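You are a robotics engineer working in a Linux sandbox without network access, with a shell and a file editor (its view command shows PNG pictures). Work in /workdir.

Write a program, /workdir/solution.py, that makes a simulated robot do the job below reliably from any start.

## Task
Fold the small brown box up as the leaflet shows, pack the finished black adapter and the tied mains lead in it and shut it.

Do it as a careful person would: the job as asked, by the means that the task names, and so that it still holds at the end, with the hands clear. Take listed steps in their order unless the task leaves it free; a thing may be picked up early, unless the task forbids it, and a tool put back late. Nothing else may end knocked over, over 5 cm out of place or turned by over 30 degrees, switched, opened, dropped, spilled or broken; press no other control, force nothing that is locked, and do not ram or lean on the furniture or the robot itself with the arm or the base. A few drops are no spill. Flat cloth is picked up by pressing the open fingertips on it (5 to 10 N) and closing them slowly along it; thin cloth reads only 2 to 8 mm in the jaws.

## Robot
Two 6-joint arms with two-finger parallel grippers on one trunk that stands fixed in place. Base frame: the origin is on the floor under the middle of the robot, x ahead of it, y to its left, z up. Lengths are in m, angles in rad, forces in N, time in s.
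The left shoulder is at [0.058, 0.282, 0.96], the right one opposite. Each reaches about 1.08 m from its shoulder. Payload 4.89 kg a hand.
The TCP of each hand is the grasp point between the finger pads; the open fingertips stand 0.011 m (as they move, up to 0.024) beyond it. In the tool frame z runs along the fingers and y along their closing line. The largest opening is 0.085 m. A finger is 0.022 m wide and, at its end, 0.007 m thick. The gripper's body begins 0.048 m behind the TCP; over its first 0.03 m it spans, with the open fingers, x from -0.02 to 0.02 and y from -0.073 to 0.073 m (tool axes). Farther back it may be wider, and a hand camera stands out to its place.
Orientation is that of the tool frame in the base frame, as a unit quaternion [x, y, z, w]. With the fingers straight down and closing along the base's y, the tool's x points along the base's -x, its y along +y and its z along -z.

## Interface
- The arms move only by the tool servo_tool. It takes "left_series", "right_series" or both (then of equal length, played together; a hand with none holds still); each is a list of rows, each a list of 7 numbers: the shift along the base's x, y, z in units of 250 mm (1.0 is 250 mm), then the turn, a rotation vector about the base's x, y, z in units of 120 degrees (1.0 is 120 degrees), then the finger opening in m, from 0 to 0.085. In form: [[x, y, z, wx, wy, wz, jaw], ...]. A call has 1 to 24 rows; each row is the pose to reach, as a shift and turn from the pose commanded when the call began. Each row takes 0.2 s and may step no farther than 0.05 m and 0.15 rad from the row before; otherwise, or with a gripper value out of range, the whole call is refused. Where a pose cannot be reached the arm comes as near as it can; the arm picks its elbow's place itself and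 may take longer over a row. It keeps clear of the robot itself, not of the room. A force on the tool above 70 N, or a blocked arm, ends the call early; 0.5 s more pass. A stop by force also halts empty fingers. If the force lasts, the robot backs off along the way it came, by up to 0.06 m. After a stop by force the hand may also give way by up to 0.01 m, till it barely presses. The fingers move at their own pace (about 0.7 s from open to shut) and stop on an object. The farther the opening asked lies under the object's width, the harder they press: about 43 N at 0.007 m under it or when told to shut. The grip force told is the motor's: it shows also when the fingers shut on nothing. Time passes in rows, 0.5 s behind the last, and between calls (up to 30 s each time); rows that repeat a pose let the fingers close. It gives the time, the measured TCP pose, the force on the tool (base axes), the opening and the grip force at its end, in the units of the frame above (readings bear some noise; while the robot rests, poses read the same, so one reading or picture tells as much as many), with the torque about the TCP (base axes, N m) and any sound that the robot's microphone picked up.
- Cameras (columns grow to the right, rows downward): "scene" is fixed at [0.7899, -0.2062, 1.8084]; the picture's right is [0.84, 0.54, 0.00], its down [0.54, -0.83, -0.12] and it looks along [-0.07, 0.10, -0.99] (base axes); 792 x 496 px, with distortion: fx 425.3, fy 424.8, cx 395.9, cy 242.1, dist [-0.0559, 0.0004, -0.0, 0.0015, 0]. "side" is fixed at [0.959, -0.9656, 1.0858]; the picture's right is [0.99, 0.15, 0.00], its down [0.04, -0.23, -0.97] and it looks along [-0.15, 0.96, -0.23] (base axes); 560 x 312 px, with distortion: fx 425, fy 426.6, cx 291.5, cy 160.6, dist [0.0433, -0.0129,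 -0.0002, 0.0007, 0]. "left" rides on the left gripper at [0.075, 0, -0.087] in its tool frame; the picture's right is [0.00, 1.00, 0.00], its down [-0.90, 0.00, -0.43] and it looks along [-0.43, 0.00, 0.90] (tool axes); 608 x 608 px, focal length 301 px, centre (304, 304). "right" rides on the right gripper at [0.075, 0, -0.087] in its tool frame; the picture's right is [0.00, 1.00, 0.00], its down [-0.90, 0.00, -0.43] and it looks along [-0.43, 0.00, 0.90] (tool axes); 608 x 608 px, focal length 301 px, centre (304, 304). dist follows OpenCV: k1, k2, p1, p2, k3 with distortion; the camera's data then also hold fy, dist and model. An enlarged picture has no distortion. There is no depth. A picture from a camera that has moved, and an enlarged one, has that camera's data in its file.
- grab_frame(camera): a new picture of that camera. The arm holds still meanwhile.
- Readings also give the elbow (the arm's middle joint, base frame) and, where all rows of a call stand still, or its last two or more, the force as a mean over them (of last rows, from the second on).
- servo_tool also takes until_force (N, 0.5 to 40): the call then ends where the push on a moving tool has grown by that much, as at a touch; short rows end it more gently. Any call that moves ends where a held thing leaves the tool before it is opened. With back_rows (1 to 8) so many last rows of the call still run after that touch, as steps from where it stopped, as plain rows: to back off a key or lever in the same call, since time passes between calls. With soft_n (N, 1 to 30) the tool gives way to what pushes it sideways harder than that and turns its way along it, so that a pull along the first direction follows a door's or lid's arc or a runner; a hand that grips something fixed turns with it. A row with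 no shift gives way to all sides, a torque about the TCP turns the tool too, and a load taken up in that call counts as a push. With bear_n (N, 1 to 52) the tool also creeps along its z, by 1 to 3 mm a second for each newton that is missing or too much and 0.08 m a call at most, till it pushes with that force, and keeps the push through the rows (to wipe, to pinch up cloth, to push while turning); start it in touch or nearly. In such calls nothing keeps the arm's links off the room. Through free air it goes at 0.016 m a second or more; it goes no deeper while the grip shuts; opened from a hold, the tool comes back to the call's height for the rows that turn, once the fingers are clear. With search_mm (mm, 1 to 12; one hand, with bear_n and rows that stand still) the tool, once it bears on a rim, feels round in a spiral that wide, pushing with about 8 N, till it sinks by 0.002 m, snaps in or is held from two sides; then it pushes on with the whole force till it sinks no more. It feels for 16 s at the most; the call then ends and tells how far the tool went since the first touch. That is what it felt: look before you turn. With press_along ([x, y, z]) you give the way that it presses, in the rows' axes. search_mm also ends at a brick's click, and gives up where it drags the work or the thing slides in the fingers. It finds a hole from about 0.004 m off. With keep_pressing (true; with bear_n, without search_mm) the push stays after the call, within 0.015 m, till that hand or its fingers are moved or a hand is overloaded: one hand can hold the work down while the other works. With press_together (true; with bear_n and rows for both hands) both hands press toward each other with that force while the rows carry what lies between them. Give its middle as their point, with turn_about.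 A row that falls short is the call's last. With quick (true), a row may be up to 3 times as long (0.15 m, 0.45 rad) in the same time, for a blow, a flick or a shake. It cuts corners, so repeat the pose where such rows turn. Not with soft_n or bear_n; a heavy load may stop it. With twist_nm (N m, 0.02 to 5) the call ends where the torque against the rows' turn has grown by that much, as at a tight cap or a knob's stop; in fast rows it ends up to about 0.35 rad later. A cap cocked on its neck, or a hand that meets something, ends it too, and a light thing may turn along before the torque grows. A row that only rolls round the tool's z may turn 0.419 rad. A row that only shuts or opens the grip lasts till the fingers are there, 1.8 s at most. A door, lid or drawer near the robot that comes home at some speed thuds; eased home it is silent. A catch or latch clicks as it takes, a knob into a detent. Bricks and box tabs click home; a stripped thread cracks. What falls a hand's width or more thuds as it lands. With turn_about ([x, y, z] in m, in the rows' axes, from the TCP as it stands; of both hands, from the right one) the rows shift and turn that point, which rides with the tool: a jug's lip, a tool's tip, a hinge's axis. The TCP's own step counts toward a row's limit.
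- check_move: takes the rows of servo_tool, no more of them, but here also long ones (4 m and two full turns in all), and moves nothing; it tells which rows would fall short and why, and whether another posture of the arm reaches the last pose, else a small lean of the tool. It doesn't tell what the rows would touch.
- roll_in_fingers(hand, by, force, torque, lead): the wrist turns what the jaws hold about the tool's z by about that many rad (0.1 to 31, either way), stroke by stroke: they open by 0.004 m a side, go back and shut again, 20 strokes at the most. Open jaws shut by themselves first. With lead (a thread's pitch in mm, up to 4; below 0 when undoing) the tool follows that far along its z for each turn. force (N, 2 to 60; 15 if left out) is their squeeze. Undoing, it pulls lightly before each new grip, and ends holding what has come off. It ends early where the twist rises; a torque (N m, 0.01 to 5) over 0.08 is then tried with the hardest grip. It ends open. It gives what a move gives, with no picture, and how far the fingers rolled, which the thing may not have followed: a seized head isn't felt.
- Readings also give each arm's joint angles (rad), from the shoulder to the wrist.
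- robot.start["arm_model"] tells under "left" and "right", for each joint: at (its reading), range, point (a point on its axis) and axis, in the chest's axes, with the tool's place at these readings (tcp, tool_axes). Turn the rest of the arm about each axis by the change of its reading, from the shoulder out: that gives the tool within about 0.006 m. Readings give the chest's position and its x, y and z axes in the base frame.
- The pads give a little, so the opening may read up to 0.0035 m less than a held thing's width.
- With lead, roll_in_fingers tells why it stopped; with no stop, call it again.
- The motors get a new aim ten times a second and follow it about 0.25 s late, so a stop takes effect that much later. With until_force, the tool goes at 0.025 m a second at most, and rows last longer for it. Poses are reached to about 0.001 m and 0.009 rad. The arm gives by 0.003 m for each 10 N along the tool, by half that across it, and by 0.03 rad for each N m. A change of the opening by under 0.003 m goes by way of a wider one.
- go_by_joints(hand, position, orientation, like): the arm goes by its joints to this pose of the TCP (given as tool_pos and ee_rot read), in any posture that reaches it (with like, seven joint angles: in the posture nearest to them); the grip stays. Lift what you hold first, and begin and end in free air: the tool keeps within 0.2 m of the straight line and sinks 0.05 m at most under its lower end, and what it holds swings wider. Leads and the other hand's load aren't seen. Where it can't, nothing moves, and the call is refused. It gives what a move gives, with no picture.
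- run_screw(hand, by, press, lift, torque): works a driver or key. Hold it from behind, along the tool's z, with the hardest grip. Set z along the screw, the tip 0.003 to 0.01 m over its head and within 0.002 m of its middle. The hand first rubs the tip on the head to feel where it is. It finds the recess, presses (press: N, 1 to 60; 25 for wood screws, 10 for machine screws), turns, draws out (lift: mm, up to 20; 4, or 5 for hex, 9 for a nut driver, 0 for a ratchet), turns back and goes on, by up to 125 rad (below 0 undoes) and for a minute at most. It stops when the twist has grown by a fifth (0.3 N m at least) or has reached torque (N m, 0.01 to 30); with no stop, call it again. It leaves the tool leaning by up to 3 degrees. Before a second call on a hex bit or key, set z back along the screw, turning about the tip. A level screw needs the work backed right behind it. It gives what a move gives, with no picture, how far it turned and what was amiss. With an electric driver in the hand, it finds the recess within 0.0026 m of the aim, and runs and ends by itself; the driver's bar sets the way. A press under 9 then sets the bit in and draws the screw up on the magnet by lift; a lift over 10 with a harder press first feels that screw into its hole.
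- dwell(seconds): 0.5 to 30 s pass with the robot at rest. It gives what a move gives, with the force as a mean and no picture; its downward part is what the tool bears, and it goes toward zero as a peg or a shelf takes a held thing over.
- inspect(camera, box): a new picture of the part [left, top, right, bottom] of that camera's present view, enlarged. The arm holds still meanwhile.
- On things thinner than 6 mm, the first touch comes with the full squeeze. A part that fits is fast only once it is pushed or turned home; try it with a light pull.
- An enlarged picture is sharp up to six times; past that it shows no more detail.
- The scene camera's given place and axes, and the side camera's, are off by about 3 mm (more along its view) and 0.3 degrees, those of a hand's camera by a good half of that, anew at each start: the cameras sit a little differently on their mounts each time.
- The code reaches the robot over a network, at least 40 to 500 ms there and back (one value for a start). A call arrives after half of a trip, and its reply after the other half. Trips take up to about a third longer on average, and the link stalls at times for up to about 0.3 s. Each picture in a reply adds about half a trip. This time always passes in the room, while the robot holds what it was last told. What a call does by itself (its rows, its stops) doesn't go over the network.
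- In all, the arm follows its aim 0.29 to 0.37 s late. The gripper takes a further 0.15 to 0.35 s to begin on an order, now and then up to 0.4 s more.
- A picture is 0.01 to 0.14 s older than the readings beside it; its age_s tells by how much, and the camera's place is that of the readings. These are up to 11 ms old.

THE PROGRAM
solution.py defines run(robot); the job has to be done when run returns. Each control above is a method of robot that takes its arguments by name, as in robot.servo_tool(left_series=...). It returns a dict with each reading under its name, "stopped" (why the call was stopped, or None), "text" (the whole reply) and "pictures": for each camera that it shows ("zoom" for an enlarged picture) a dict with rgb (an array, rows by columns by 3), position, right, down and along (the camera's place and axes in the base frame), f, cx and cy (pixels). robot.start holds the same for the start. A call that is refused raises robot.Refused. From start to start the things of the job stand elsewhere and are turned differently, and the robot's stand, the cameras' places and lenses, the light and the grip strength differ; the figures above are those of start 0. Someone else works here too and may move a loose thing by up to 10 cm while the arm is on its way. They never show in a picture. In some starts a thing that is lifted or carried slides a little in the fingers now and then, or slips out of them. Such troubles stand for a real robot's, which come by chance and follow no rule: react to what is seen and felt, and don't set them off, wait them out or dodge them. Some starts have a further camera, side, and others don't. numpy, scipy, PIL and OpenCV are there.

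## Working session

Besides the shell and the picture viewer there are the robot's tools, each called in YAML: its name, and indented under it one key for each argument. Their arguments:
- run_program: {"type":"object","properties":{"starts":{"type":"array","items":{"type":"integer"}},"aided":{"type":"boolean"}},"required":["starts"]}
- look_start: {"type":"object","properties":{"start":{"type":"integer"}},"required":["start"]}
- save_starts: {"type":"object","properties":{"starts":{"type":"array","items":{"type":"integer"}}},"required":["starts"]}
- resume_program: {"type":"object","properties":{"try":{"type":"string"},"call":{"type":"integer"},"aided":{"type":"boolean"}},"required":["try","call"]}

Start 0 reads:
t: 0.0
left_tool_pos: [0.689, 0.276, 0.982]
left_ee_rot: [0.0, 1.0, 0.0, 0.0]
left_contact_force: [0.0, -0.2, -0.2]
left_ft_torque: [0.02, -0.02, -0.02]
left_gripper_width: 0.0853
left_gripper_force: 0.1
left_joint angles: [0.016, 0.389, 0.0, 1.518, 1.908, 1.571, 0.016]
left_elbow: [0.2208, 0.4101, 1.3535]
right_tool_pos: [0.6928, -0.4122, 1.0509]
right_ee_rot: [0.0, 1.0, 0.0, 0.0]
right_contact_force: [0.1, 0.2, -0.9]
right_ft_torque: [0.01, 0.04, 0.0]
right_gripper_width: 0.0853
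right_gripper_force: 0.1
right_joint angles: [-0.201, 0.318, 0.0, 1.435, 1.752, 1.571, -0.201]
right_elbow: [0.1922, -0.4403, 1.3648]
chest position: [-0.0002, 0.0001, 0.9601]
chest axes: [[1.0, 0.0, 0.0], [0.0, 1.0, 0.0], [0.0, 0.0, 1.0]]
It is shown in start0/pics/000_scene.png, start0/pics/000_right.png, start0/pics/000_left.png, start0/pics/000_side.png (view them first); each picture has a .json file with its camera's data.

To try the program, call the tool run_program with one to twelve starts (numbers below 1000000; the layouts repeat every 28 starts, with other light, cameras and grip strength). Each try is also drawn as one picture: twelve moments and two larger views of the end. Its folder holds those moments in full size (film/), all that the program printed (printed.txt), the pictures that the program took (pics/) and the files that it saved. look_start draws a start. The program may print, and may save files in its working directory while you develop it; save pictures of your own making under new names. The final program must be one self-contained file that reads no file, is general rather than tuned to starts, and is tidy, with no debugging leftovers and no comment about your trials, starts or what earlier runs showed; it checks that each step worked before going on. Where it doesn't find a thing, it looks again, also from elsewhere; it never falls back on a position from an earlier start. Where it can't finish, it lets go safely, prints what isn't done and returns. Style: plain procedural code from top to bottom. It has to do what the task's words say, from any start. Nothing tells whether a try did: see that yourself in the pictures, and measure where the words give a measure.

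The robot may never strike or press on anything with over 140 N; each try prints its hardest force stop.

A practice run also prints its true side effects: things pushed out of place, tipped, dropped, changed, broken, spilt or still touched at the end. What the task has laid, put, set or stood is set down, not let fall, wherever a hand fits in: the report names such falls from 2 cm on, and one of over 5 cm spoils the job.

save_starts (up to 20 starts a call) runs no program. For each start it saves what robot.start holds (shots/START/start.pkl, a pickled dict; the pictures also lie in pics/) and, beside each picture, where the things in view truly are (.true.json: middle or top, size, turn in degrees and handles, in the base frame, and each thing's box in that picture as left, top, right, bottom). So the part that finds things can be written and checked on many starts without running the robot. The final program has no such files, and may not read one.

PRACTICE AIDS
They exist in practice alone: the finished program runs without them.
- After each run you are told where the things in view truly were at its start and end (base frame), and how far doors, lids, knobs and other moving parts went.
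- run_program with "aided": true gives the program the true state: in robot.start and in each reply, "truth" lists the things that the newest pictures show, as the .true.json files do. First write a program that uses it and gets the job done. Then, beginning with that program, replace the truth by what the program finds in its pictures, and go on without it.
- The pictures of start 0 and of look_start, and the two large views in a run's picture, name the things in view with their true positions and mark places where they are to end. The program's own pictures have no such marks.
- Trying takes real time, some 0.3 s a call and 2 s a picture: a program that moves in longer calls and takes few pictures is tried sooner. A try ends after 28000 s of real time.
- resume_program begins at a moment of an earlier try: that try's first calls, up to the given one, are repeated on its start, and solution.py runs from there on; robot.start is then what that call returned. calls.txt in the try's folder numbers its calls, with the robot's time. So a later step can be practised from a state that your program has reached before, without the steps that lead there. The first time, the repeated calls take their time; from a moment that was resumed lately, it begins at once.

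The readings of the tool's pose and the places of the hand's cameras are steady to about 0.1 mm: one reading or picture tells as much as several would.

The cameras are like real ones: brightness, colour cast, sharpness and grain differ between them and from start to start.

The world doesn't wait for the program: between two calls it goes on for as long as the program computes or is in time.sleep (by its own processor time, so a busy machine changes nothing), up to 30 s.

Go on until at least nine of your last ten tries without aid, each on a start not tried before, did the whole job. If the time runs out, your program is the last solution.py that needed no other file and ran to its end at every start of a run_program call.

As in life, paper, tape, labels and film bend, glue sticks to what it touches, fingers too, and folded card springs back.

```bash
cd /workdir; ls -laR . | head -50; cat start0/pics/*.json; nproc; free -g
```

```text
.:
total 16
drwxr-xr-x  4 agent agent 4096 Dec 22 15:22 .
drwxr-xr-x 22 root  root  4096 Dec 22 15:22 ..
drwxr-xr-x  2 agent agent 4096 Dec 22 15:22 pics
drwxr-xr-x  3 agent agent 4096 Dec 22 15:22 start0

./pics:
total 8
drwxr-xr-x 2 agent agent 4096 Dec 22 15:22 .
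drwxr-xr-x 4 agent agent 4096 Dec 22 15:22 ..

./start0:
total 12
drwxr-xr-x 3 agent agent 4096 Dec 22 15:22 .
drwxr-xr-x 4 agent agent 4096 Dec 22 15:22 ..
drwxr-xr-x 2 agent agent 4096 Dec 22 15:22 pics

./start0/pics:
total 1680
drwxr-xr-x 2 agent agent   4096 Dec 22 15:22 .
drwxr-xr-x 3 agent agent   4096 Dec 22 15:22 ..
-rw-r--r-- 1 agent agent    192 Jan  1  1970 000_left.json
-rw-r--r-- 1 agent agent 425350 Jan  1  1970 000_left.png
-rw-r--r-- 1 agent agent    196 Jan  1  1970 000_right.json
-rw-r--r-- 1 agent agent 481849 Jan  1  1970 000_right.png
-rw-r--r-- 1 agent agent    274 Jan  1  1970 000_scene.json
-rw-r--r-- 1 agent agent 524920 Jan  1  1970 000_scene.png
-rw-r--r-- 1 agent agent    276 Jan  1  1970 000_side.json
-rw-r--r-- 1 agent agent 254419 Jan  1  1970 000_side.png
{"position": [0.6138, 0.2761, 1.0685], "right": [-0.0003, 1.0, 0.0011], "down": [0.9028, -0.0002, 0.43], "along": [0.43, 0.0012, -0.9028], "f": 301.4, "cx": 304.0, "cy": 304.0, "age_s": 0.025}{"position": [0.6181, -0.4113, 1.1381], "right": [-0.0004, 1.0, 0.0011], "down": [0.9031, -0.0001, 0.4295], "along": [0.4295, 0.001, -0.9031], "f": 301.4, "cx": 304.0, "cy": 304.0, "age_s": 0.019}{"position": [0.7899, -0.2062, 1.8084], "right": [0.8411, 0.5409, 0.0], "down": [0.5367, -0.8345, -0.1245], "along": [-0.0673, 0.1047, -0.9922], "f": 425.3, "cx": 395.9, "cy": 242.1, "fy": 424.8, "dist": [-0.0559, 0.0004, -0.0, 0.0015, 0], "model": "radial", "age_s": 0.082}{"position": [0.959, -0.9656, 1.0858], "right": [0.9879, 0.1549, 0.0], "down": [0.0354, -0.2256, -0.9736], "along": [-0.1508, 0.9618, -0.2283], "f": 425.0, "cx": 291.5, "cy": 160.6, "fy": 426.6, "dist": [0.0433, -0.0129, -0.0002, 0.0007, 0], "model": "radial", "age_s": 0.098}2
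               total        used        free      shared  buff/cache   available
Mem:               3           0           3           0           0           3
Swap:              0           0           0
```

View /workdir/start0/pics/000_scene.png

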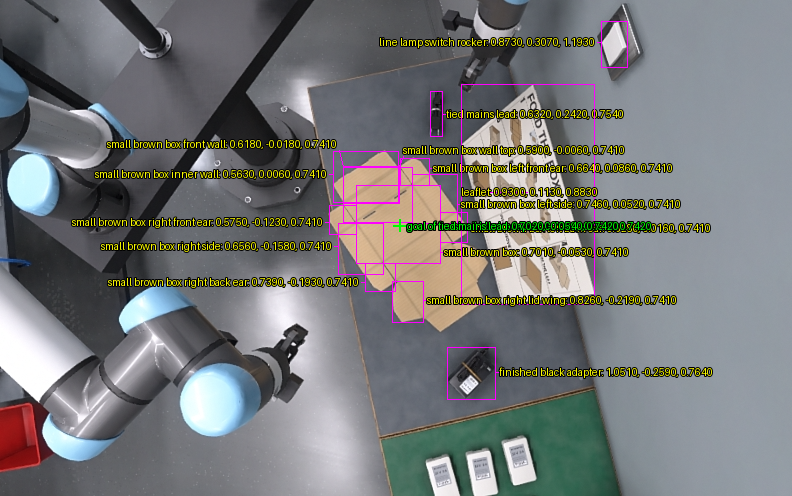

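View /workdir/start0/pics/000_right.png

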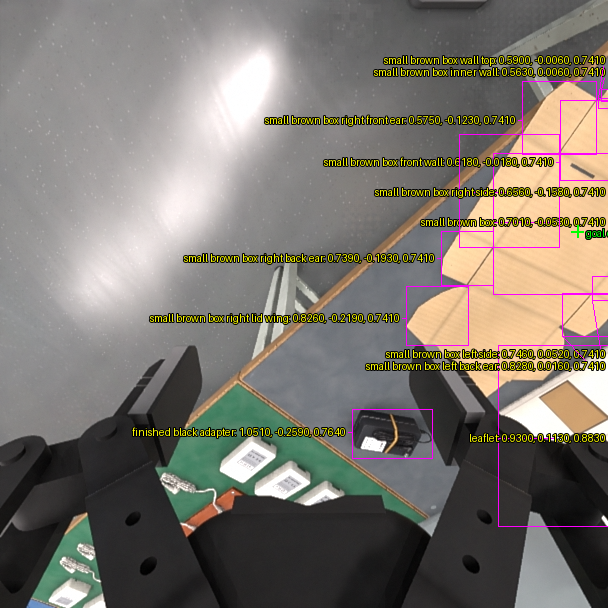

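View /workdir/start0/pics/000_left.png

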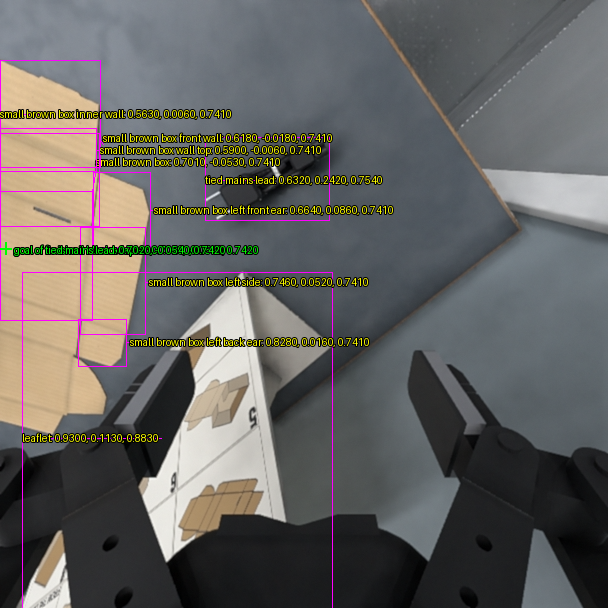

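View /workdir/start0/pics/000_side.png

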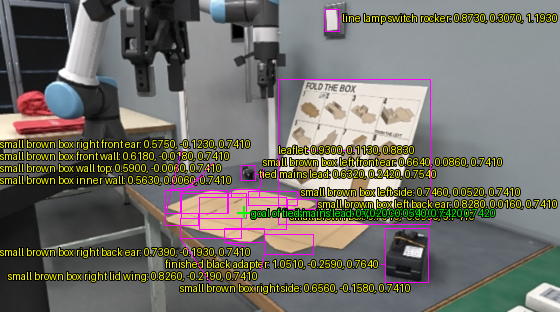

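save_starts:
  starts: [0,1,2,3,4,5,6,7,8,9,10,11,12,13,14,15,16,17,18,19]

```text
shots/0: start.pkl, pics/000_scene.true.json, pics/000_right.true.json, pics/000_left.true.json, pics/000_side.true.json
shots/1: start.pkl, pics/000_scene.true.json, pics/000_right.true.json, pics/000_left.true.json, pics/000_side.true.json
shots/2: start.pkl, pics/000_scene.true.json, pics/000_right.true.json, pics/000_left.true.json, pics/000_side.true.json
shots/3: start.pkl, pics/000_scene.true.json, pics/000_right.true.json, pics/000_left.true.json, pics/000_side.true.json
shots/4: start.pkl, pics/000_scene.true.json, pics/000_right.true.json, pics/000_left.true.json, pics/000_side.true.json
shots/5: start.pkl, pics/000_scene.true.json, pics/000_right.true.json, pics/000_left.true.json, pics/000_side.true.json
shots/6: start.pkl, pics/000_scene.true.json, pics/000_right.true.json, pics/000_left.true.json, pics/000_side.true.json
shots/7: start.pkl, pics/000_scene.true.json, pics/000_right.true.json, pics/000_left.true.json, pics/000_side.true.json
shots/8: start.pkl, pics/000_scene.true.json, pics/000_right.true.json, pics/000_left.true.json, pics/000_side.true.json
shots/9: start.pkl, pics/000_scene.true.json, pics/000_right.true.json, pics/000_left.true.json, pics/000_side.true.json
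shots/10: start.pkl, pics/000_scene.true.json, pics/000_right.true.json, pics/000_left.true.json, pics/000_side.true.json
shots/11: start.pkl, pics/000_scene.true.json, pics/000_right.true.json, pics/000_left.true.json, pics/000_side.true.json
shots/12: start.pkl, pics/000_scene.true.json, pics/000_right.true.json, pics/000_left.true.json, pics/000_side.true.json
shots/13: start.pkl, pics/000_scene.true.json, pics/000_right.true.json, pics/000_left.true.json, pics/000_side.true.json
shots/14: start.pkl, pics/000_scene.true.json, pics/000_right.true.json, pics/000_left.true.json, pics/000_side.true.json
shots/15: start.pkl, pics/000_scene.true.json, pics/000_right.true.json, pics/000_left.true.json, pics/000_side.true.json
shots/16: start.pkl, pics/000_scene.true.json, pics/000_right.true.json, pics/000_left.true.json, pics/000_side.true.json
shots/17: start.pkl, pics/000_scene.true.json, pics/000_right.true.json, pics/000_left.true.json, pics/000_side.true.json
shots/18: start.pkl, pics/000_scene.true.json, pics/000_right.true.json, pics/000_left.true.json, pics/000_side.true.json
shots/19: start.pkl, pics/000_scene.true.json, pics/000_right.true.json, pics/000_left.true.json, pics/000_side.true.json
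```

```bash
cd /workdir; ls -R shots | head -40; cat shots/0/pics/*scene.true.json
```

```text
shots:
0
1
10
11
12
13
14
15
16
17
18
19
2
3
4
5
6
7
8
9

shots/0:
pics
start.pkl

shots/0/pics:
000_left.json
000_left.png
000_left.true.json
000_right.json
000_right.png
000_right.true.json
000_scene.json
000_scene.png
000_scene.true.json
000_side.json
000_side.png
000_side.true.json

{"time_s": 0.0, "things": [{"name": "small brown box", "centre": [0.701, -0.053, 0.741], "size": [0.172, 0.124, 0.002], "yaw": -113.0, "tilt": 0, "foot_top_z": [0.74, 0.742], "box": [356, 185, 440, 263]}, {"name": "finished black adapter", "centre": [1.051, -0.259, 0.764], "size": [0.058, 0.127, 0.047], "yaw": 167.0, "tilt": 0, "foot_top_z": [0.74, 0.787], "box": [447, 347, 495, 399]}, {"name": "small brown box inside", "top": [0.702, -0.054, 0.742], "size": [0.146, 0.091], "yaw": -113.0}, {"name": "tied mains lead", "centre": [0.632, 0.242, 0.754], "size": [0.122, 0.028, 0.028], "yaw": 117.0, "tilt": 0, "foot_top_z": [0.74, 0.768], "box": [430, 91, 442, 136]}, {"name": "line lamp switch rocker", "centre": [0.873, 0.307, 1.193], "handles": [[0.874, 0.308, 1.173]], "moves": "turns", "axis": [0.71, -0.71, 0.0], "pivot": [0.874, 0.308, 1.193], "now": 7.0, "shut_open": [-7.0, 7.0], "box": [601, 21, 627, 67]}, {"name": "small brown box left front ear", "centre": [0.664, 0.086, 0.741], "handles": [[0.639, 0.085, 0.741]], "moves": "turns", "axis": [0.39, 0.92, 0.0], "pivot": [0.691, 0.076, 0.741], "now": -0.0, "shut_open": [90.0, 0.0], "box": [400, 158, 429, 185]}, {"name": "leaflet", "centre": [0.93, 0.113, 0.883], "size": [0.42, 0.145, 0.287], "yaw": -44.0, "tilt": 0, "foot_top_z": [0.74, 1.027], "box": [461, 84, 594, 304]}, {"name": "small brown box left side", "centre": [0.746, 0.052, 0.741], "moves":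 "turns", "axis": [0.92, -0.39, 0.0], "pivot": [0.735, 0.026, 0.741], "now": -0.0, "shut_open": [90.0, 0.0], "box": [412, 174, 457, 223]}, {"name": "small brown box left back ear", "centre": [0.828, 0.016, 0.741], "handles": [[0.844, -0.003, 0.741]], "moves": "turns", "axis": [-0.39, -0.92, 0.0], "pivot": [0.801, 0.029, 0.741], "now": 0.0, "shut_open": [90.0, 0.0], "box": [440, 212, 467, 242]}, {"name": "small brown box right back ear", "centre": [0.739, -0.193, 0.741], "handles": [[0.761, -0.198, 0.741]], "moves": "turns", "axis": [-0.39, -0.92, 0.0], "pivot": [0.711, -0.182, 0.741], "now": 0.0, "shut_open": [90.0, 0.0], "box": [365, 263, 395, 291]}, {"name": "small brown box inner wall", "centre": [0.563, 0.006, 0.741], "handles": [[0.545, 0.014, 0.741]], "moves": "turns", "axis": [0.39, 0.92, 0.0], "pivot": [0.588, -0.005, 0.741], "now": -0.0, "shut_open": [90.0, 0.0], "box": [333, 151, 398, 202]}, {"name": "small brown box wall top", "centre": [0.59, -0.006, 0.741], "moves": "turns", "axis": [0.39, 0.92, 0.0], "pivot": [0.593, -0.007, 0.741], "now": -0.0, "shut_open": [90.0, 0.0], "box": [343, 166, 399, 203]}, {"name": "small brown box front wall", "centre": [0.618, -0.018, 0.741], "moves": "turns", "axis": [0.39, 0.92, 0.0], "pivot": [0.644, -0.029, 0.741], "now": -0.0, "shut_open": [90.0, 0.0], "box": [343, 167, 412, 222]}, {"name": "small brown box right lid wing", "centre": [0.826, -0.219, 0.741], "handles": [[0.831, -0.243, 0.741]], "moves": "turns", "axis": [-0.92, 0.39, 0.0], "pivot": [0.832, -0.199, 0.741], "now": 0.0, "shut_open": [90.0, 0.0], "box": [392, 281, 423, 322]}, {"name": "small brown box right side", "centre": [0.656, -0.158, 0.741], "moves": "turns", "axis": [-0.92, 0.39, 0.0], "pivot": [0.668, -0.132, 0.741], "now": -0.0, "shut_open": [90.0, 0.0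], "box": [338, 223, 383, 274]}, {"name": "small brown box right front ear", "centre": [0.575, -0.123, 0.741], "handles": [[0.556, -0.11, 0.741]], "moves": "turns", "axis": [0.39, 0.92, 0.0], "pivot": [0.601, -0.135, 0.741], "now": -0.0, "shut_open": [90.0, 0.0], "box": [329, 205, 356, 234]}]}
```

save_starts:
  starts: [20,21,22,23,24,25,26,27,28,29,30,31,32,33,34,35,36,37,38,39]

```text
shots/20: start.pkl, pics/000_scene.true.json, pics/000_right.true.json, pics/000_left.true.json, pics/000_side.true.json
shots/21: start.pkl, pics/000_scene.true.json, pics/000_right.true.json, pics/000_left.true.json, pics/000_side.true.json
shots/22: start.pkl, pics/000_scene.true.json, pics/000_right.true.json, pics/000_left.true.json, pics/000_side.true.json
shots/23: start.pkl, pics/000_scene.true.json, pics/000_right.true.json, pics/000_left.true.json, pics/000_side.true.json
shots/24: start.pkl, pics/000_scene.true.json, pics/000_right.true.json, pics/000_left.true.json, pics/000_side.true.json
shots/25: start.pkl, pics/000_scene.true.json, pics/000_right.true.json, pics/000_left.true.json, pics/000_side.true.json
shots/26: start.pkl, pics/000_scene.true.json, pics/000_right.true.json, pics/000_left.true.json, pics/000_side.true.json
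shots/27: start.pkl, pics/000_scene.true.json, pics/000_right.true.json, pics/000_left.true.json, pics/000_side.true.json
shots/28: start.pkl, pics/000_scene.true.json, pics/000_right.true.json, pics/000_left.true.json, pics/000_side.true.json
shots/29: start.pkl, pics/000_scene.true.json, pics/000_right.true.json, pics/000_left.true.json, pics/000_side.true.json
shots/30: start.pkl, pics/000_scene.true.json, pics/000_right.true.json, pics/000_left.true.json, pics/000_side.true.json
shots/31: start.pkl, pics/000_scene.true.json, pics/000_right.true.json, pics/000_left.true.json, pics/000_side.true.json
shots/32: start.pkl, pics/000_scene.true.json, pics/000_right.true.json, pics/000_left.true.json, pics/000_side.true.json
shots/33: start.pkl, pics/000_scene.true.json, pics/000_right.true.json, pics/000_left.true.json, pics/000_side.true.json
shots/34: start.pkl, pics/000_scene.true.json, pics/000_right.true.json, pics/000_left.true.json, pics/000_side.true.json
shots/35: start.pkl, pics/000_scene.true.json, pics/000_right.true.json, pics/000_left.true.json, pics/000_side.true.json
shots/36: start.pkl, pics/000_scene.true.json, pics/000_right.true.json, pics/000_left.true.json, pics/000_side.true.json
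shots/37: start.pkl, pics/000_scene.true.json, pics/000_right.true.json, pics/000_left.true.json, pics/000_side.true.json
shots/38: start.pkl, pics/000_scene.true.json, pics/000_right.true.json, pics/000_left.true.json, pics/000_side.true.json
shots/39: start.pkl, pics/000_scene.true.json, pics/000_right.true.json, pics/000_left.true.json, pics/000_side.true.json
```

```bash
cd /workdir; python3 -c "
import pickle,json,glob
s=pickle.load(open('shots/0/start.pkl','rb'))
for k,v in s.items():
    if k!='pictures': print(k,v)
print({k:list(v.keys()) for k,v in s['pictures'].items()})
for i in range(40):
    T={}
    for f in glob.glob(f'shots/{i}/pics/*.true.json'):
        for t in json.load(open(f))['things']: T[t['name']]=t
    s=pickle.load(open(f'shots/{i}/start.pkl','rb'))
    print(i,[(n[:8],T[n]['centre'],T[n]['yaw']) for n in ['small brown box','finished black adapter','tied mains lead','leaflet'] if n in T], 'side' in s['pictures'], s['chest position'])
"; python3 --version; pip list 2>/dev/null
```

```text
stopped None
text t: 0.0
left_tool_pos: [0.689, 0.276, 0.982]
left_ee_rot: [0.0, 1.0, 0.0, 0.0]
left_contact_force: [0.0, -0.2, -0.2]
left_ft_torque: [0.02, -0.02, -0.02]
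left_gripper_width: 0.0853
left_gripper_force: 0.1
left_joint angles: [0.016, 0.389, 0.0, 1.518, 1.908, 1.571, 0.016]
left_elbow: [0.2208, 0.4101, 1.3535]
right_tool_pos: [0.6928, -0.4122, 1.0509]
right_ee_rot: [0.0, 1.0, 0.0, 0.0]
right_contact_force: [0.1, 0.2, -0.9]
right_ft_torque: [0.01, 0.04, 0.0]
right_gripper_width: 0.0853
right_gripper_force: 0.1
right_joint angles: [-0.201, 0.318, 0.0, 1.435, 1.752, 1.571, -0.201]
right_elbow: [0.1922, -0.4403, 1.3648]
chest position: [-0.0002, 0.0001, 0.9601]
chest axes: [[1.0, 0.0, 0.0], [0.0, 1.0, 0.0], [0.0, 0.0, 1.0]]
t 0.0
left_tool_pos [0.689, 0.276, 0.982]
left_ee_rot [0.0, 1.0, 0.0, 0.0]
left_contact_force [0.0, -0.2, -0.2]
left_ft_torque [0.02, -0.02, -0.02]
left_gripper_width 0.0853
left_gripper_force 0.1
left_joint angles [0.016, 0.389, 0.0, 1.518, 1.908, 1.571, 0.016]
left_elbow [0.2208, 0.4101, 1.3535]
right_tool_pos [0.6928, -0.4122, 1.0509]
right_ee_rot [0.0, 1.0, 0.0, 0.0]
right_contact_force [0.1, 0.2, -0.9]
right_ft_torque [0.01, 0.04, 0.0]
right_gripper_width 0.0853
right_gripper_force 0.1
right_joint angles [-0.201, 0.318, 0.0, 1.435, 1.752, 1.571, -0.201]
right_elbow [0.1922, -0.4403, 1.3648]
chest position [-0.0002, 0.0001, 0.9601]
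chest axes [[1.0, 0.0, 0.0], [0.0, 1.0, 0.0], [0.0, 0.0, 1.0]]
arm_model {'left': {'at': [0.01606, 0.38834, 0.0, 1.51844, 1.90695, 1.5708, 0.01588], 'range': [[-2.96706, 2.96706], [-1.65806, 1.95477], [0.0, 0.0], [0.03491, 2.86234], [-1.15192, 4.76475], [-2.96706, 2.96706], [-3.05433, 3.05433]], 'point': [[0.06, 0.42, 0.0], [0.0578, 0.282, 0.0], [0.0578, 0.282, 0.0], [0.2208, 0.4104, 0.3933], [0.5909, 0.4045, 0.2641], [0.5888, 0.2775, 0.2641], [0.6888, 0.2759, 0.1641]], 'axis': [[0.0, 0.0, -1.0], [0.016, 0.9999, 0.0], [0.0, 0.0, 0.0], [0.016, 0.9999, 0.0], [-0.016, -0.9999, 0.0], [0.9999, -0.016, 0.0002], [-0.0002, 0.0, 1.0]], 'slides': [False, False, False, False, False, False, False], 'tcp': [0.6889, 0.2759, 0.0221], 'tool_axes': [[-1.0, 0.0001, -0.0002], [0.0001, 1.0, 0.0], [0.0002, 0.0, -1.0]]}, 'right': {'at': [-0.20089, 0.318, 0.0, 1.43484, 1.75283, 1.5708, -0.20071], 'range': [[-2.96706, 2.96706], [-1.65806, 1.95477], [0.0, 0.0], [0.03491, 2.86234], [-1.15192, 4.76475], [-2.96706, 2.96706], [-3.05433, 3.05433]], 'point': [[0.06, -0.42, 0.0], [0.0875, -0.2848, 0.0], [0.0875, -0.2848, 0.0], [0.1916, -0.4396, 0.4037], [0.5694, -0.5165, 0.3327], [0.5947, -0.3921, 0.3327], [0.6927, -0.412, 0.2327]], 'axis': [[0.0, 0.0, 1.0], [0.1995, 0.9799, 0.0], [0.0, 0.0, 0.0], [0.1995, 0.9799, 0.0], [-0.1995, -0.9799, 0.0], [-0.9799, 0.1995, 0.0], [0.0, 0.0001, -1.0]], 'slides': [False, False, False, False, False, False, False], 'tcp': [0.6927, -0.412, 0.0907], 'tool_axes': [[-1.0, 0.0, 0.0], [0.0, 1.0, 0.0001], [0.0, 0.0001, -1.0]]}}
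{'scene': ['position', 'right', 'down', 'along', 'f', 'cx', 'cy', 'fy', 'dist', 'model', 'age_s', 'rgb'], 'right': ['position', 'right', 'down', 'along', 'f', 'cx', 'cy', 'age_s', 'rgb'], 'left': ['position', 'right', 'down', 'along', 'f', 'cx', 'cy', 'age_s', 'rgb'], 'side': ['position', 'right', 'down', 'along', 'f', 'cx', 'cy', 'fy', 'dist', 'model', 'age_s', 'rgb']}
0 [('small br', [0.701, -0.053, 0.741], -113.0), ('finished', [1.051, -0.259, 0.764], 167.0), ('tied mai', [0.632, 0.242, 0.754], 117.0), ('leaflet', [0.93, 0.113, 0.883], -44.0)] True [-0.0002, 0.0001, 0.9601]
1 [('small br', [0.636, -0.123, 0.741], 52.0), ('finished', [0.957, -0.31, 0.764], -23.0), ('tied mai', [0.383, 0.116, 0.754], 34.0), ('leaflet', [0.853, 0.019, 0.883], -43.0)] True [0.0002, 0.0001, 0.9601]
2 [('small br', [0.677, 0.073, 0.741], 82.0), ('finished', [0.993, -0.192, 0.764], 74.0), ('tied mai', [0.561, 0.328, 0.754], 20.0)] True [-0.0, 0.0, 0.9599]
3 [('small br', [0.724, -0.144, 0.741], 71.0), ('finished', [0.907, -0.317, 0.764], -150.0), ('tied mai', [0.433, 0.162, 0.754], 87.0), ('leaflet', [0.83, 0.104, 0.883], -41.0)] True [0.0001, -0.0001, 0.9601]
4 [('small br', [0.626, -0.001, 0.741], 60.0), ('finished', [0.836, -0.162, 0.764], -175.0), ('tied mai', [0.535, 0.414, 0.754], -81.0), ('leaflet', [0.827, 0.24, 0.883], -44.0)] True [0.0, -0.0002, 0.9601]
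5 [('small br', [0.7, 0.018, 0.741], 45.0), ('finished', [0.912, -0.262, 0.764], -82.0), ('tied mai', [0.445, 0.191, 0.754], -110.0), ('leaflet', [0.824, 0.254, 0.883], -48.0)] True [-0.0001, -0.0, 0.96]
6 [('small br', [0.395, -0.409, 0.741], 1.0), ('finished', [0.521, -0.691, 0.764], -16.0), ('tied mai', [0.375, -0.027, 0.754], 176.0), ('leaflet', [0.709, -0.32, 0.883], -91.0)] True [-0.0001, -0.0002, 0.96]
7 [('small br', [0.59, -0.025, 0.741], 38.0), ('finished', [0.537, -0.296, 0.764], -155.0), ('tied mai', [0.506, 0.328, 0.754], -15.0), ('leaflet', [0.842, -0.05, 0.883], -94.0)] True [0.0001, -0.0002, 0.9599]
8 [('small br', [0.439, -0.484, 0.741], 32.0), ('finished', [0.532, -0.769, 0.764], -90.0), ('tied mai', [0.372, -0.047, 0.754], 168.0)] True [-0.0002, 0.0, 0.9599]
9 [('small br', [0.56, -0.099, 0.741], -126.0), ('finished', [1.005, -0.345, 0.764], 34.0), ('tied mai', [0.482, 0.213, 0.754], -124.0), ('leaflet', [0.879, 0.032, 0.883], -45.0)] True [-0.0001, -0.0001, 0.9601]
10 [('small br', [0.7, -0.009, 0.741], 56.0), ('finished', [0.915, -0.227, 0.764], -128.0), ('tied mai', [0.55, 0.319, 0.754], -105.0), ('leaflet', [0.93, 0.221, 0.883], -45.0)] True [-0.0, -0.0001, 0.9602]
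11 [('small br', [0.474, -0.402, 0.741], 3.0), ('finished', [0.531, -0.71, 0.764], 81.0), ('tied mai', [0.556, -0.047, 0.754], 12.0)] True [-0.0002, 0.0001, 0.9598]
12 [('small br', [0.651, 0.1, 0.741], 27.0), ('finished', [0.892, -0.21, 0.764], -82.0), ('tied mai', [0.408, 0.226, 0.754], 82.0), ('leaflet', [0.884, 0.203, 0.883], -46.0)] True [0.0, 0.0, 0.9601]
13 [('small br', [0.443, -0.414, 0.741], -7.0), ('finished', [0.42, -0.696, 0.764], 79.0), ('tied mai', [0.393, -0.098, 0.754], -135.0)] True [-0.0001, 0.0, 0.9599]
14 [('small br', [0.5, -0.029, 0.741], -3.0), ('finished', [0.645, -0.331, 0.764], 110.0), ('tied mai', [0.649, 0.309, 0.754], 113.0), ('leaflet', [0.786, 0.003, 0.883], -91.0)] True [0.0001, -0.0, 0.9599]
15 [('small br', [0.671, -0.029, 0.741], 35.0), ('finished', [0.996, -0.195, 0.764], 177.0), ('tied mai', [0.476, 0.238, 0.754], 68.0), ('leaflet', [0.878, 0.181, 0.883], -50.0)] True [-0.0002, 0.0001, 0.96]
16 [('small br', [0.734, -0.032, 0.741], 28.0), ('finished', [0.97, -0.352, 0.764], -34.0), ('tied mai', [0.578, 0.23, 0.755], 1.0)] True [0.0002, 0.0, 0.9599]
17 [('small br', [0.616, -0.041, 0.741], -2.0), ('finished', [0.643, -0.332, 0.764], 49.0), ('tied mai', [0.774, 0.282, 0.754], 47.0)] True [-0.0002, -0.0001, 0.96]
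18 [('small br', [0.406, -0.408, 0.741], -24.0), ('finished', [0.422, -0.789, 0.764], -125.0), ('tied mai', [0.569, -0.088, 0.754], 45.0)] True [0.0002, -0.0001, 0.9601]
19 [('small br', [0.635, -0.093, 0.741], 53.0), ('finished', [0.813, -0.332, 0.764], 111.0), ('tied mai', [0.4, 0.196, 0.754], 92.0), ('leaflet', [0.764, 0.202, 0.883], -43.0)] True [0.0001, 0.0, 0.96]
20 [('small br', [0.707, -0.062, 0.741], 41.0), ('finished', [0.819, -0.289, 0.764], -63.0), ('tied mai', [0.325, 0.16, 0.754], 178.0), ('leaflet', [0.759, 0.225, 0.883], -45.0)] True [-0.0001, 0.0, 0.96]
21 [('small br', [0.689, -0.083, 0.741], 45.0), ('finished', [0.848, -0.292, 0.764], -134.0), ('tied mai', [0.407, 0.106, 0.754], -109.0), ('leaflet', [0.835, 0.144, 0.883], -43.0)] True [-0.0, -0.0002, 0.96]
22 [('small br', [0.711, -0.068, 0.741], 74.0), ('finished', [0.953, -0.16, 0.764], -179.0), ('tied mai', [0.381, 0.196, 0.754], 143.0), ('leaflet', [0.76, 0.217, 0.883], -41.0)] True [0.0, 0.0002, 0.9601]
23 [('small br', [0.734, -0.043, 0.741], 60.0), ('finished', [1.004, -0.217, 0.764], -173.0), ('tied mai', [0.45, 0.175, 0.754], -81.0), ('leaflet', [0.947, 0.123, 0.883], -45.0)] True [-0.0001, -0.0001, 0.96]
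24 [('small br', [0.762, -0.037, 0.741], 42.0), ('finished', [0.972, -0.209, 0.764], 168.0), ('tied mai', [0.526, 0.219, 0.754], -91.0)] True [0.0002, -0.0, 0.9601]
25 [('small br', [0.719, -0.045, 0.741], 44.0), ('finished', [0.902, -0.282, 0.764], 179.0), ('tied mai', [0.407, 0.11, 0.754], 133.0), ('leaflet', [0.802, 0.211, 0.883], -43.0)] True [0.0, 0.0001, 0.9599]
26 [('small br', [0.618, -0.033, 0.741], -103.0), ('finished', [0.812, -0.277, 0.764], -111.0), ('tied mai', [0.593, 0.303, 0.754], 0.0), ('leaflet', [0.888, 0.117, 0.883], -49.0)] True [0.0003, 0.0001, 0.9599]
27 [('small br', [0.703, 0.116, 0.741], 41.0), ('finished', [0.972, -0.035, 0.764], 167.0), ('tied mai', [0.363, 0.252, 0.754], -18.0), ('leaflet', [0.85, 0.279, 0.883], -47.0)] True [-0.0001, 0.0, 0.96]
28 [('small br', [0.701, -0.053, 0.741], -113.0), ('finished', [1.051, -0.259, 0.764], 167.0), ('tied mai', [0.632, 0.242, 0.754], 117.0), ('leaflet', [0.93, 0.113, 0.883], -44.0)] True [0.0, -0.0001, 0.96]
29 [('small br', [0.636, -0.123, 0.741], 52.0), ('finished', [0.957, -0.31, 0.764], -23.0), ('tied mai', [0.383, 0.116, 0.754], 34.0), ('leaflet', [0.853, 0.019, 0.883], -43.0)] True [0.0, -0.0, 0.96]
30 [('small br', [0.677, 0.073, 0.741], 82.0), ('finished', [0.993, -0.192, 0.764], 74.0), ('tied mai', [0.561, 0.328, 0.754], 20.0), ('leaflet', [0.936, 0.216, 0.883], -47.0)] True [-0.0, -0.0001, 0.96]
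31 [('small br', [0.724, -0.144, 0.741], 71.0), ('finished', [0.907, -0.317, 0.764], -150.0), ('tied mai', [0.433, 0.162, 0.754], 87.0), ('leaflet', [0.83, 0.104, 0.883], -41.0)] True [0.0001, 0.0, 0.9602]
32 [('small br', [0.626, -0.001, 0.741], 60.0), ('finished', [0.836, -0.162, 0.764], -175.0), ('tied mai', [0.535, 0.414, 0.754], -81.0), ('leaflet', [0.827, 0.24, 0.883], -44.0)] True [-0.0001, -0.0, 0.9599]
33 [('small br', [0.7, 0.018, 0.741], 45.0), ('finished', [0.912, -0.262, 0.764], -82.0), ('tied mai', [0.445, 0.191, 0.754], -110.0), ('leaflet', [0.824, 0.254, 0.883], -48.0)] True [-0.0001, -0.0, 0.9599]
34 [('small br', [0.395, -0.409, 0.741], 1.0), ('finished', [0.521, -0.691, 0.764], -16.0), ('tied mai', [0.375, -0.027, 0.754], 176.0), ('leaflet', [0.709, -0.32, 0.883], -91.0)] True [-0.0, 0.0, 0.9599]
35 [('small br', [0.59, -0.025, 0.741], 38.0), ('finished', [0.537, -0.296, 0.764], -155.0), ('tied mai', [0.506, 0.328, 0.754], -15.0)] True [0.0001, -0.0003, 0.9602]
36 [('small br', [0.439, -0.484, 0.741], 32.0), ('finished', [0.532, -0.769, 0.764], -90.0), ('tied mai', [0.372, -0.047, 0.754], 168.0), ('leaflet', [0.686, -0.44, 0.883], -90.0)] True [0.0, 0.0001, 0.9602]
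37 [('small br', [0.56, -0.099, 0.741], -126.0), ('finished', [1.005, -0.345, 0.764], 34.0), ('tied mai', [0.482, 0.213, 0.754], -124.0), ('leaflet', [0.879, 0.032, 0.883], -45.0)] True [-0.0002, 0.0001, 0.9601]
38 [('small br', [0.7, -0.009, 0.741], 56.0), ('finished', [0.915, -0.227, 0.764], -128.0), ('tied mai', [0.55, 0.319, 0.754], -105.0), ('leaflet', [0.93, 0.221, 0.883], -45.0)] True [0.0001, -0.0001, 0.96]
39 [('small br', [0.474, -0.402, 0.741], 3.0), ('finished', [0.531, -0.71, 0.764], 81.0), ('tied mai', [0.556, -0.047, 0.754], 12.0)] True [0.0001, 0.0, 0.9601]
Python 3.13.15
```

```bash
cd /workdir; mkdir -p v; python3 -c "
import pickle,numpy as np,cv2
ims=[]
for i in range(28):
    s=pickle.load(open(f'shots/{i}/start.pkl','rb'))
    im=s['pictures']['scene']['rgb'][:,:,::-1].copy()
    print(i,im.shape,s['pictures']['scene']['position'],s['pictures']['scene']['f'],s['pictures']['side']['position'], s['left_tool_pos'], s['right_tool_pos'])
    im=cv2.resize(im,(528,330),interpolation=cv2.INTER_AREA)
    cv2.putText(im,str(i),(5,25),0,0.9,(0,255,255),2)
    ims.append(im)
for k in range(2):
    a=ims[k*15:k*15+15]
    while len(a)<15: a.append(a[0]*0)
    cv2.imwrite(f'v/all{k}.png',np.vstack([np.hstack(a[r*3:r*3+3]) for r in range(5)]))
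import scipy;print(scipy.__version__,cv2.__version__,np.__version__)
"; python3 -c "import matplotlib" ; python3 -c "import mujoco"; which gcc g++
```

```text
0 (496, 792, 3) [ 0.7899 -0.2062  1.8084] 425.3 [ 0.959  -0.9656  1.0858] [0.689, 0.276, 0.982] [0.6928, -0.4122, 1.0509]
1 (496, 792, 3) [ 0.269  -0.1234  1.7527] 416.9 [ 0.9281 -0.9591  1.2287] [0.5478, 0.1185, 1.0047] [0.4905, -0.271, 1.0695]
2 (496, 792, 3) [ 0.5023 -0.1385  1.7811] 616.1 [ 1.1191 -1.0855  1.4177] [0.6106, 0.3777, 1.0671] [0.5335, -0.1723, 1.0397]
3 (496, 792, 3) [ 0.5546 -0.2968  1.7695] 536.5 [ 0.7997 -0.9235  1.2178] [0.5414, 0.1457, 0.9992] [0.5503, -0.2926, 0.9858]
4 (496, 792, 3) [ 0.4223 -0.0464  1.7776] 631.9 [ 0.9429 -0.7238  1.2116] [0.6278, 0.2591, 0.9852] [0.6426, -0.1578, 0.981]
5 (496, 792, 3) [ 0.5908 -0.2749  1.7719] 448.9 [ 1.0377 -0.8264  1.1615] [0.5908, 0.3113, 1.0197] [0.7154, -0.3385, 0.9991]
6 (496, 792, 3) [ 0.4539 -0.7095  2.1378] 581.1 [0.1311 0.4378 1.1955] [0.5605, -0.0082, 1.0696] [0.3122, -0.7838, 1.015]
7 (496, 792, 3) [0.6594 0.0332 1.798 ] 556.9 [-0.1384 -0.9454  1.3986] [0.5374, 0.16, 1.0744] [0.6957, -0.2564, 1.0265]
8 (496, 792, 3) [ 0.5302 -0.675   1.8115] 417.6 [-0.0925  0.2937  1.2415] [0.4665, -0.0855, 0.9962] [0.3507, -0.8917, 1.0613]
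9 (496, 792, 3) [ 0.4382 -0.286   1.8208] 602.9 [-0.251  -0.1188  1.1525] [0.6156, 0.1963, 0.9833] [0.6537, -0.3243, 1.0264]
10 (496, 792, 3) [ 0.3698 -0.0587  1.7231] 581.3 [ 0.992  -1.1766  1.1098] [0.5905, 0.3269, 1.0777] [0.6787, -0.333, 1.0043]
11 (496, 792, 3) [ 0.2597 -0.2018  1.7328] 530.9 [-0.2467 -1.2487  1.3863] [0.5589, -0.0383, 0.986] [0.408, -0.4356, 1.0422]
12 (496, 792, 3) [ 0.6555 -0.2687  1.7612] 433.7 [ 1.12   -1.052   1.3683] [0.6914, 0.3275, 1.0112] [0.5207, -0.2072, 0.9894]
13 (496, 792, 3) [ 0.1925 -0.2464  1.8051] 500.5 [ 0.1886 -1.328   1.2658] [0.4689, -0.0725, 1.0472] [0.2077, -0.9137, 1.0444]
14 (496, 792, 3) [0.3887 0.0034 1.8167] 643.9 [ 0.244  -0.808   1.2705] [0.7123, 0.2852, 0.9979] [0.6205, -0.3476, 1.0729]
15 (496, 792, 3) [ 0.584  -0.2609  1.7847] 602.6 [ 0.6013 -0.8798  1.2572] [0.5794, 0.2842, 0.9971] [0.5182, -0.2128, 0.9866]
16 (496, 792, 3) [ 0.5752 -0.2212  1.8036] 587.8 [ 0.9881 -0.9613  1.0435] [0.6732, 0.2856, 1.0559] [0.6653, -0.3738, 0.9951]
17 (496, 792, 3) [ 0.4289 -0.0232  1.762 ] 628.1 [0.2995 0.7651 1.0624] [0.6257, 0.2662, 1.0174] [0.6337, -0.2857, 1.0217]
18 (496, 792, 3) [ 0.5368 -0.6017  1.8334] 561.2 [ 0.1968 -1.3259  1.2523] [0.4693, -0.0674, 1.0808] [0.2082, -0.9164, 0.9927]
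19 (496, 792, 3) [ 0.4429 -0.1594  1.7987] 531.1 [-0.2272  0.1368  1.2273] [0.5231, 0.2011, 1.0162] [0.5238, -0.3025, 1.0735]
20 (496, 792, 3) [ 0.4103 -0.2922  1.7565] 544.1 [ 0.849  -0.8272  1.2644] [0.6229, 0.2381, 1.0439] [0.5595, -0.3485, 0.9999]
21 (496, 792, 3) [ 0.6371 -0.4136  1.716 ] 447.3 [-0.1742 -0.1452  1.2123] [0.5796, 0.2094, 1.0153] [0.5303, -0.284, 1.0177]
22 (496, 792, 3) [ 0.3539 -0.1101  1.7735] 502.7 [ 0.7419 -0.8499  1.2619] [0.6905, 0.3074, 1.028] [0.5764, -0.2357, 1.0729]
23 (496, 792, 3) [ 0.2192 -0.2007  2.0771] 643.9 [ 1.1421 -0.7694  1.2711] [0.5366, 0.1618, 1.0168] [0.5347, -0.2753, 1.0476]
24 (496, 792, 3) [ 0.5106 -0.1377  1.7452] 517.3 [ 0.9176 -0.8399  1.1426] [0.6261, 0.2429, 1.0345] [0.6416, -0.2723, 1.0462]
25 (496, 792, 3) [ 0.6237 -0.3474  1.7506] 431.0 [-0.1092  0.1723  1.2596] [0.5486, 0.1145, 1.0355] [0.6306, -0.3792, 1.0237]
26 (496, 792, 3) [ 0.4294 -0.1314  1.7492] 604.6 [ 0.8776 -0.8327  1.2188] [0.582, 0.2139, 1.0096] [0.6314, -0.2445, 1.0035]
27 (496, 792, 3) [ 0.5732 -0.0354  1.8339] 573.7 [ 0.8779 -0.798   1.1443] [0.6982, 0.3802, 1.0306] [0.6359, -0.2074, 1.0698]
1.16.1 4.12.0 2.3.5Traceback (most recent call last):
  File "<string>", line 1, in <module>
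    import matplotlib
ModuleNotFoundError: No module named 'matplotlib'
which: no gcc in (/usr/local/sbin:/usr/local/bin:/usr/sbin:/usr/bin:/sbin:/bin)
which: no g++ in (/usr/local/sbin:/usr/local/bin:/usr/sbin:/usr/bin:/sbin:/bin)
```

View /workdir/v/all0.png

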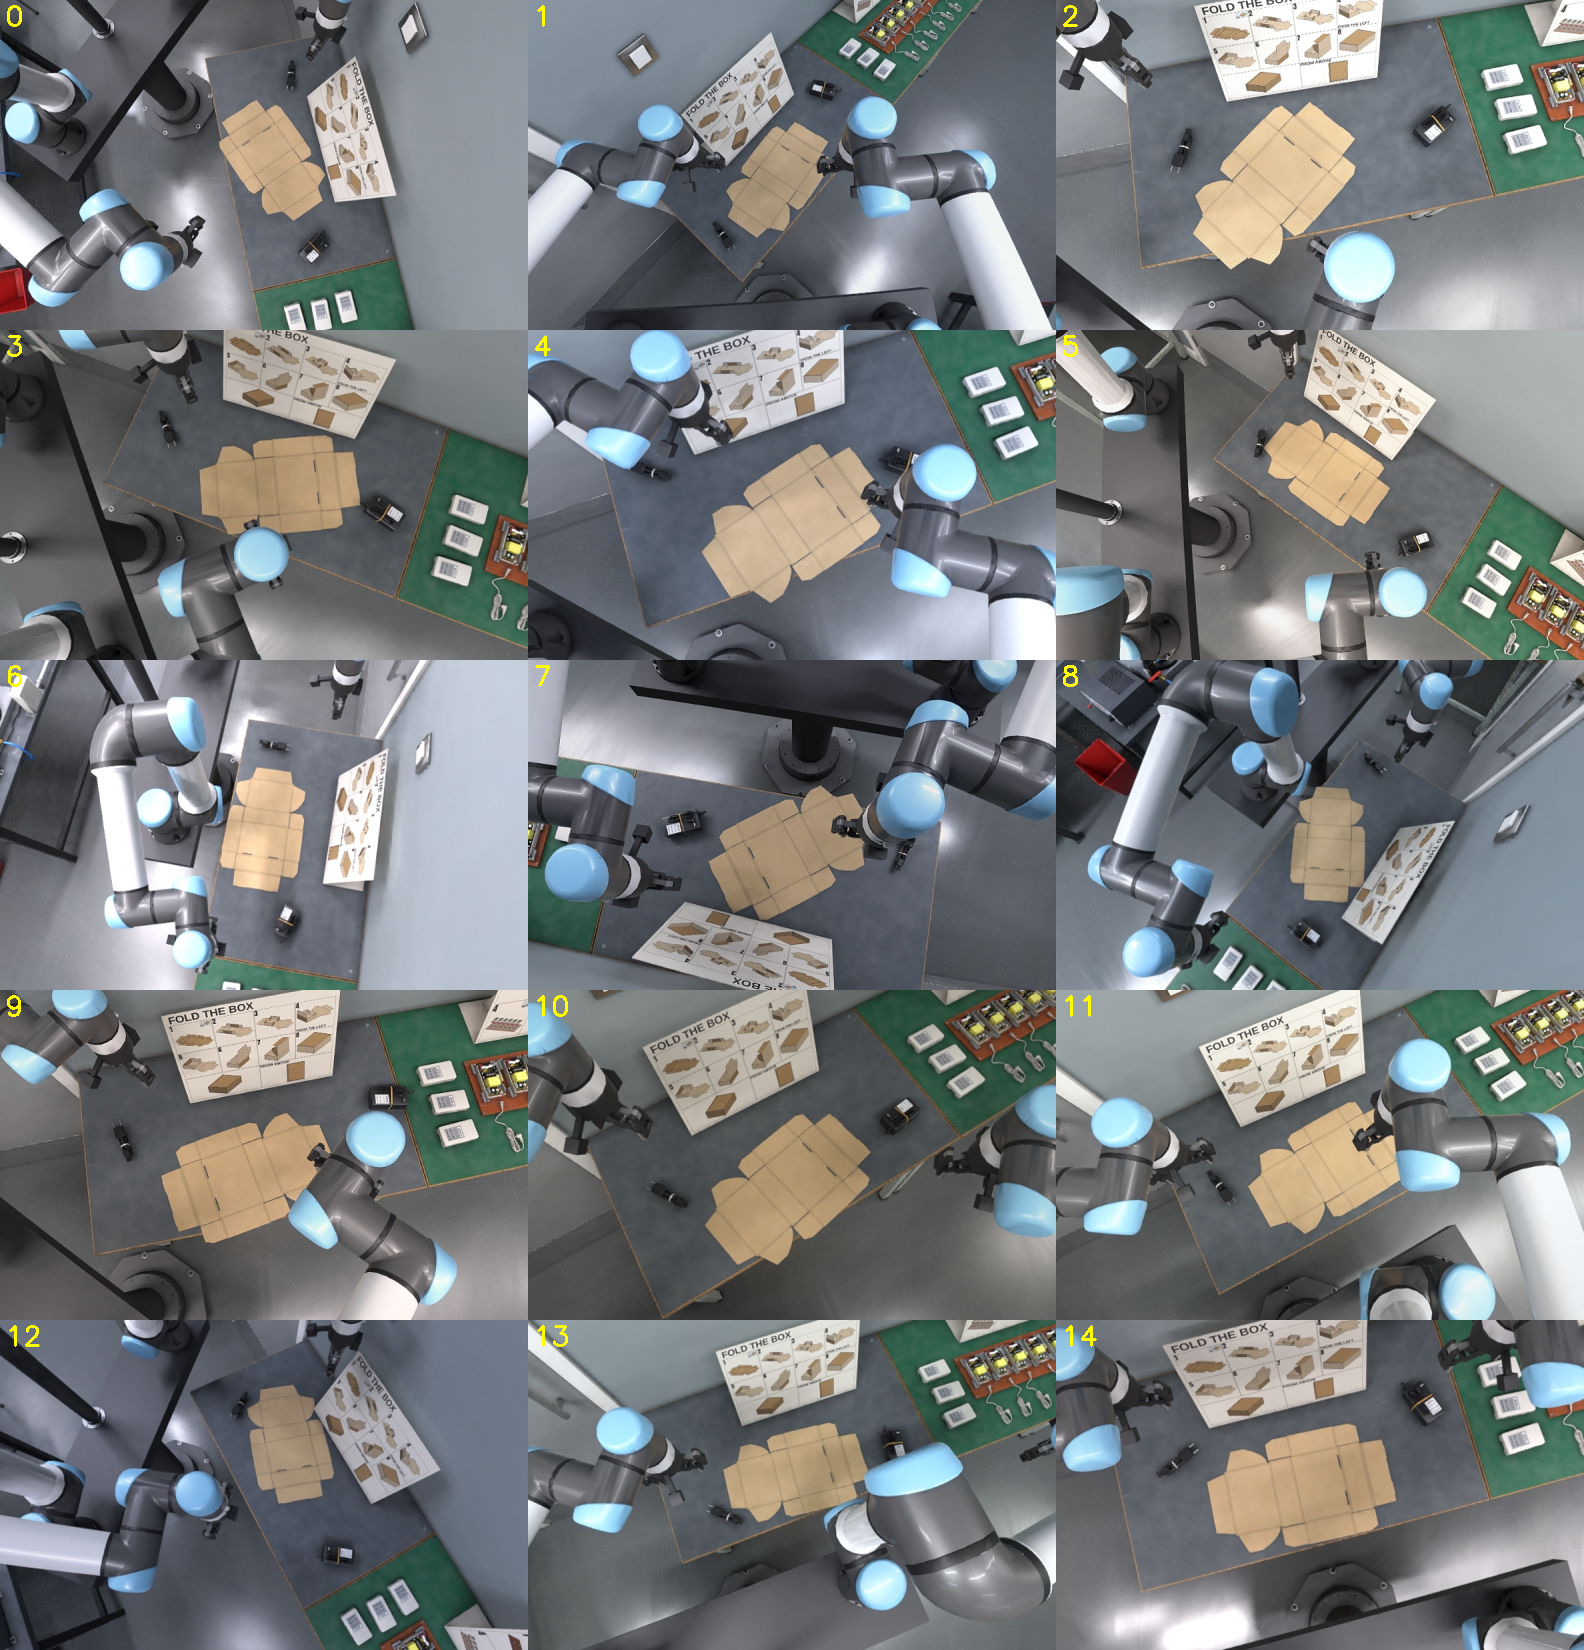

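```bash
cd /workdir; python3 -c "import mujoco; print(mujoco.__version__)"; cat > solution.py <<'E'
def run(robot):
    r=robot.inspect(camera='side', box=[270,70,440,210]); print(r['text']); print({k:v for k,v in r['pictures']['zoom'].items() if k!='rgb'})
    robot.inspect(camera='side', box=[285,85,365,155])
    robot.inspect(camera='side', box=[345,85,430,165])
    robot.inspect(camera='scene', box=[320,140,500,340])
    robot.inspect(camera='scene', box=[430,330,510,410])
    robot.inspect(camera='left', box=[190,110,350,240])
    print(robot.start.get('truth'))
E
```

```text
3.10.0
```

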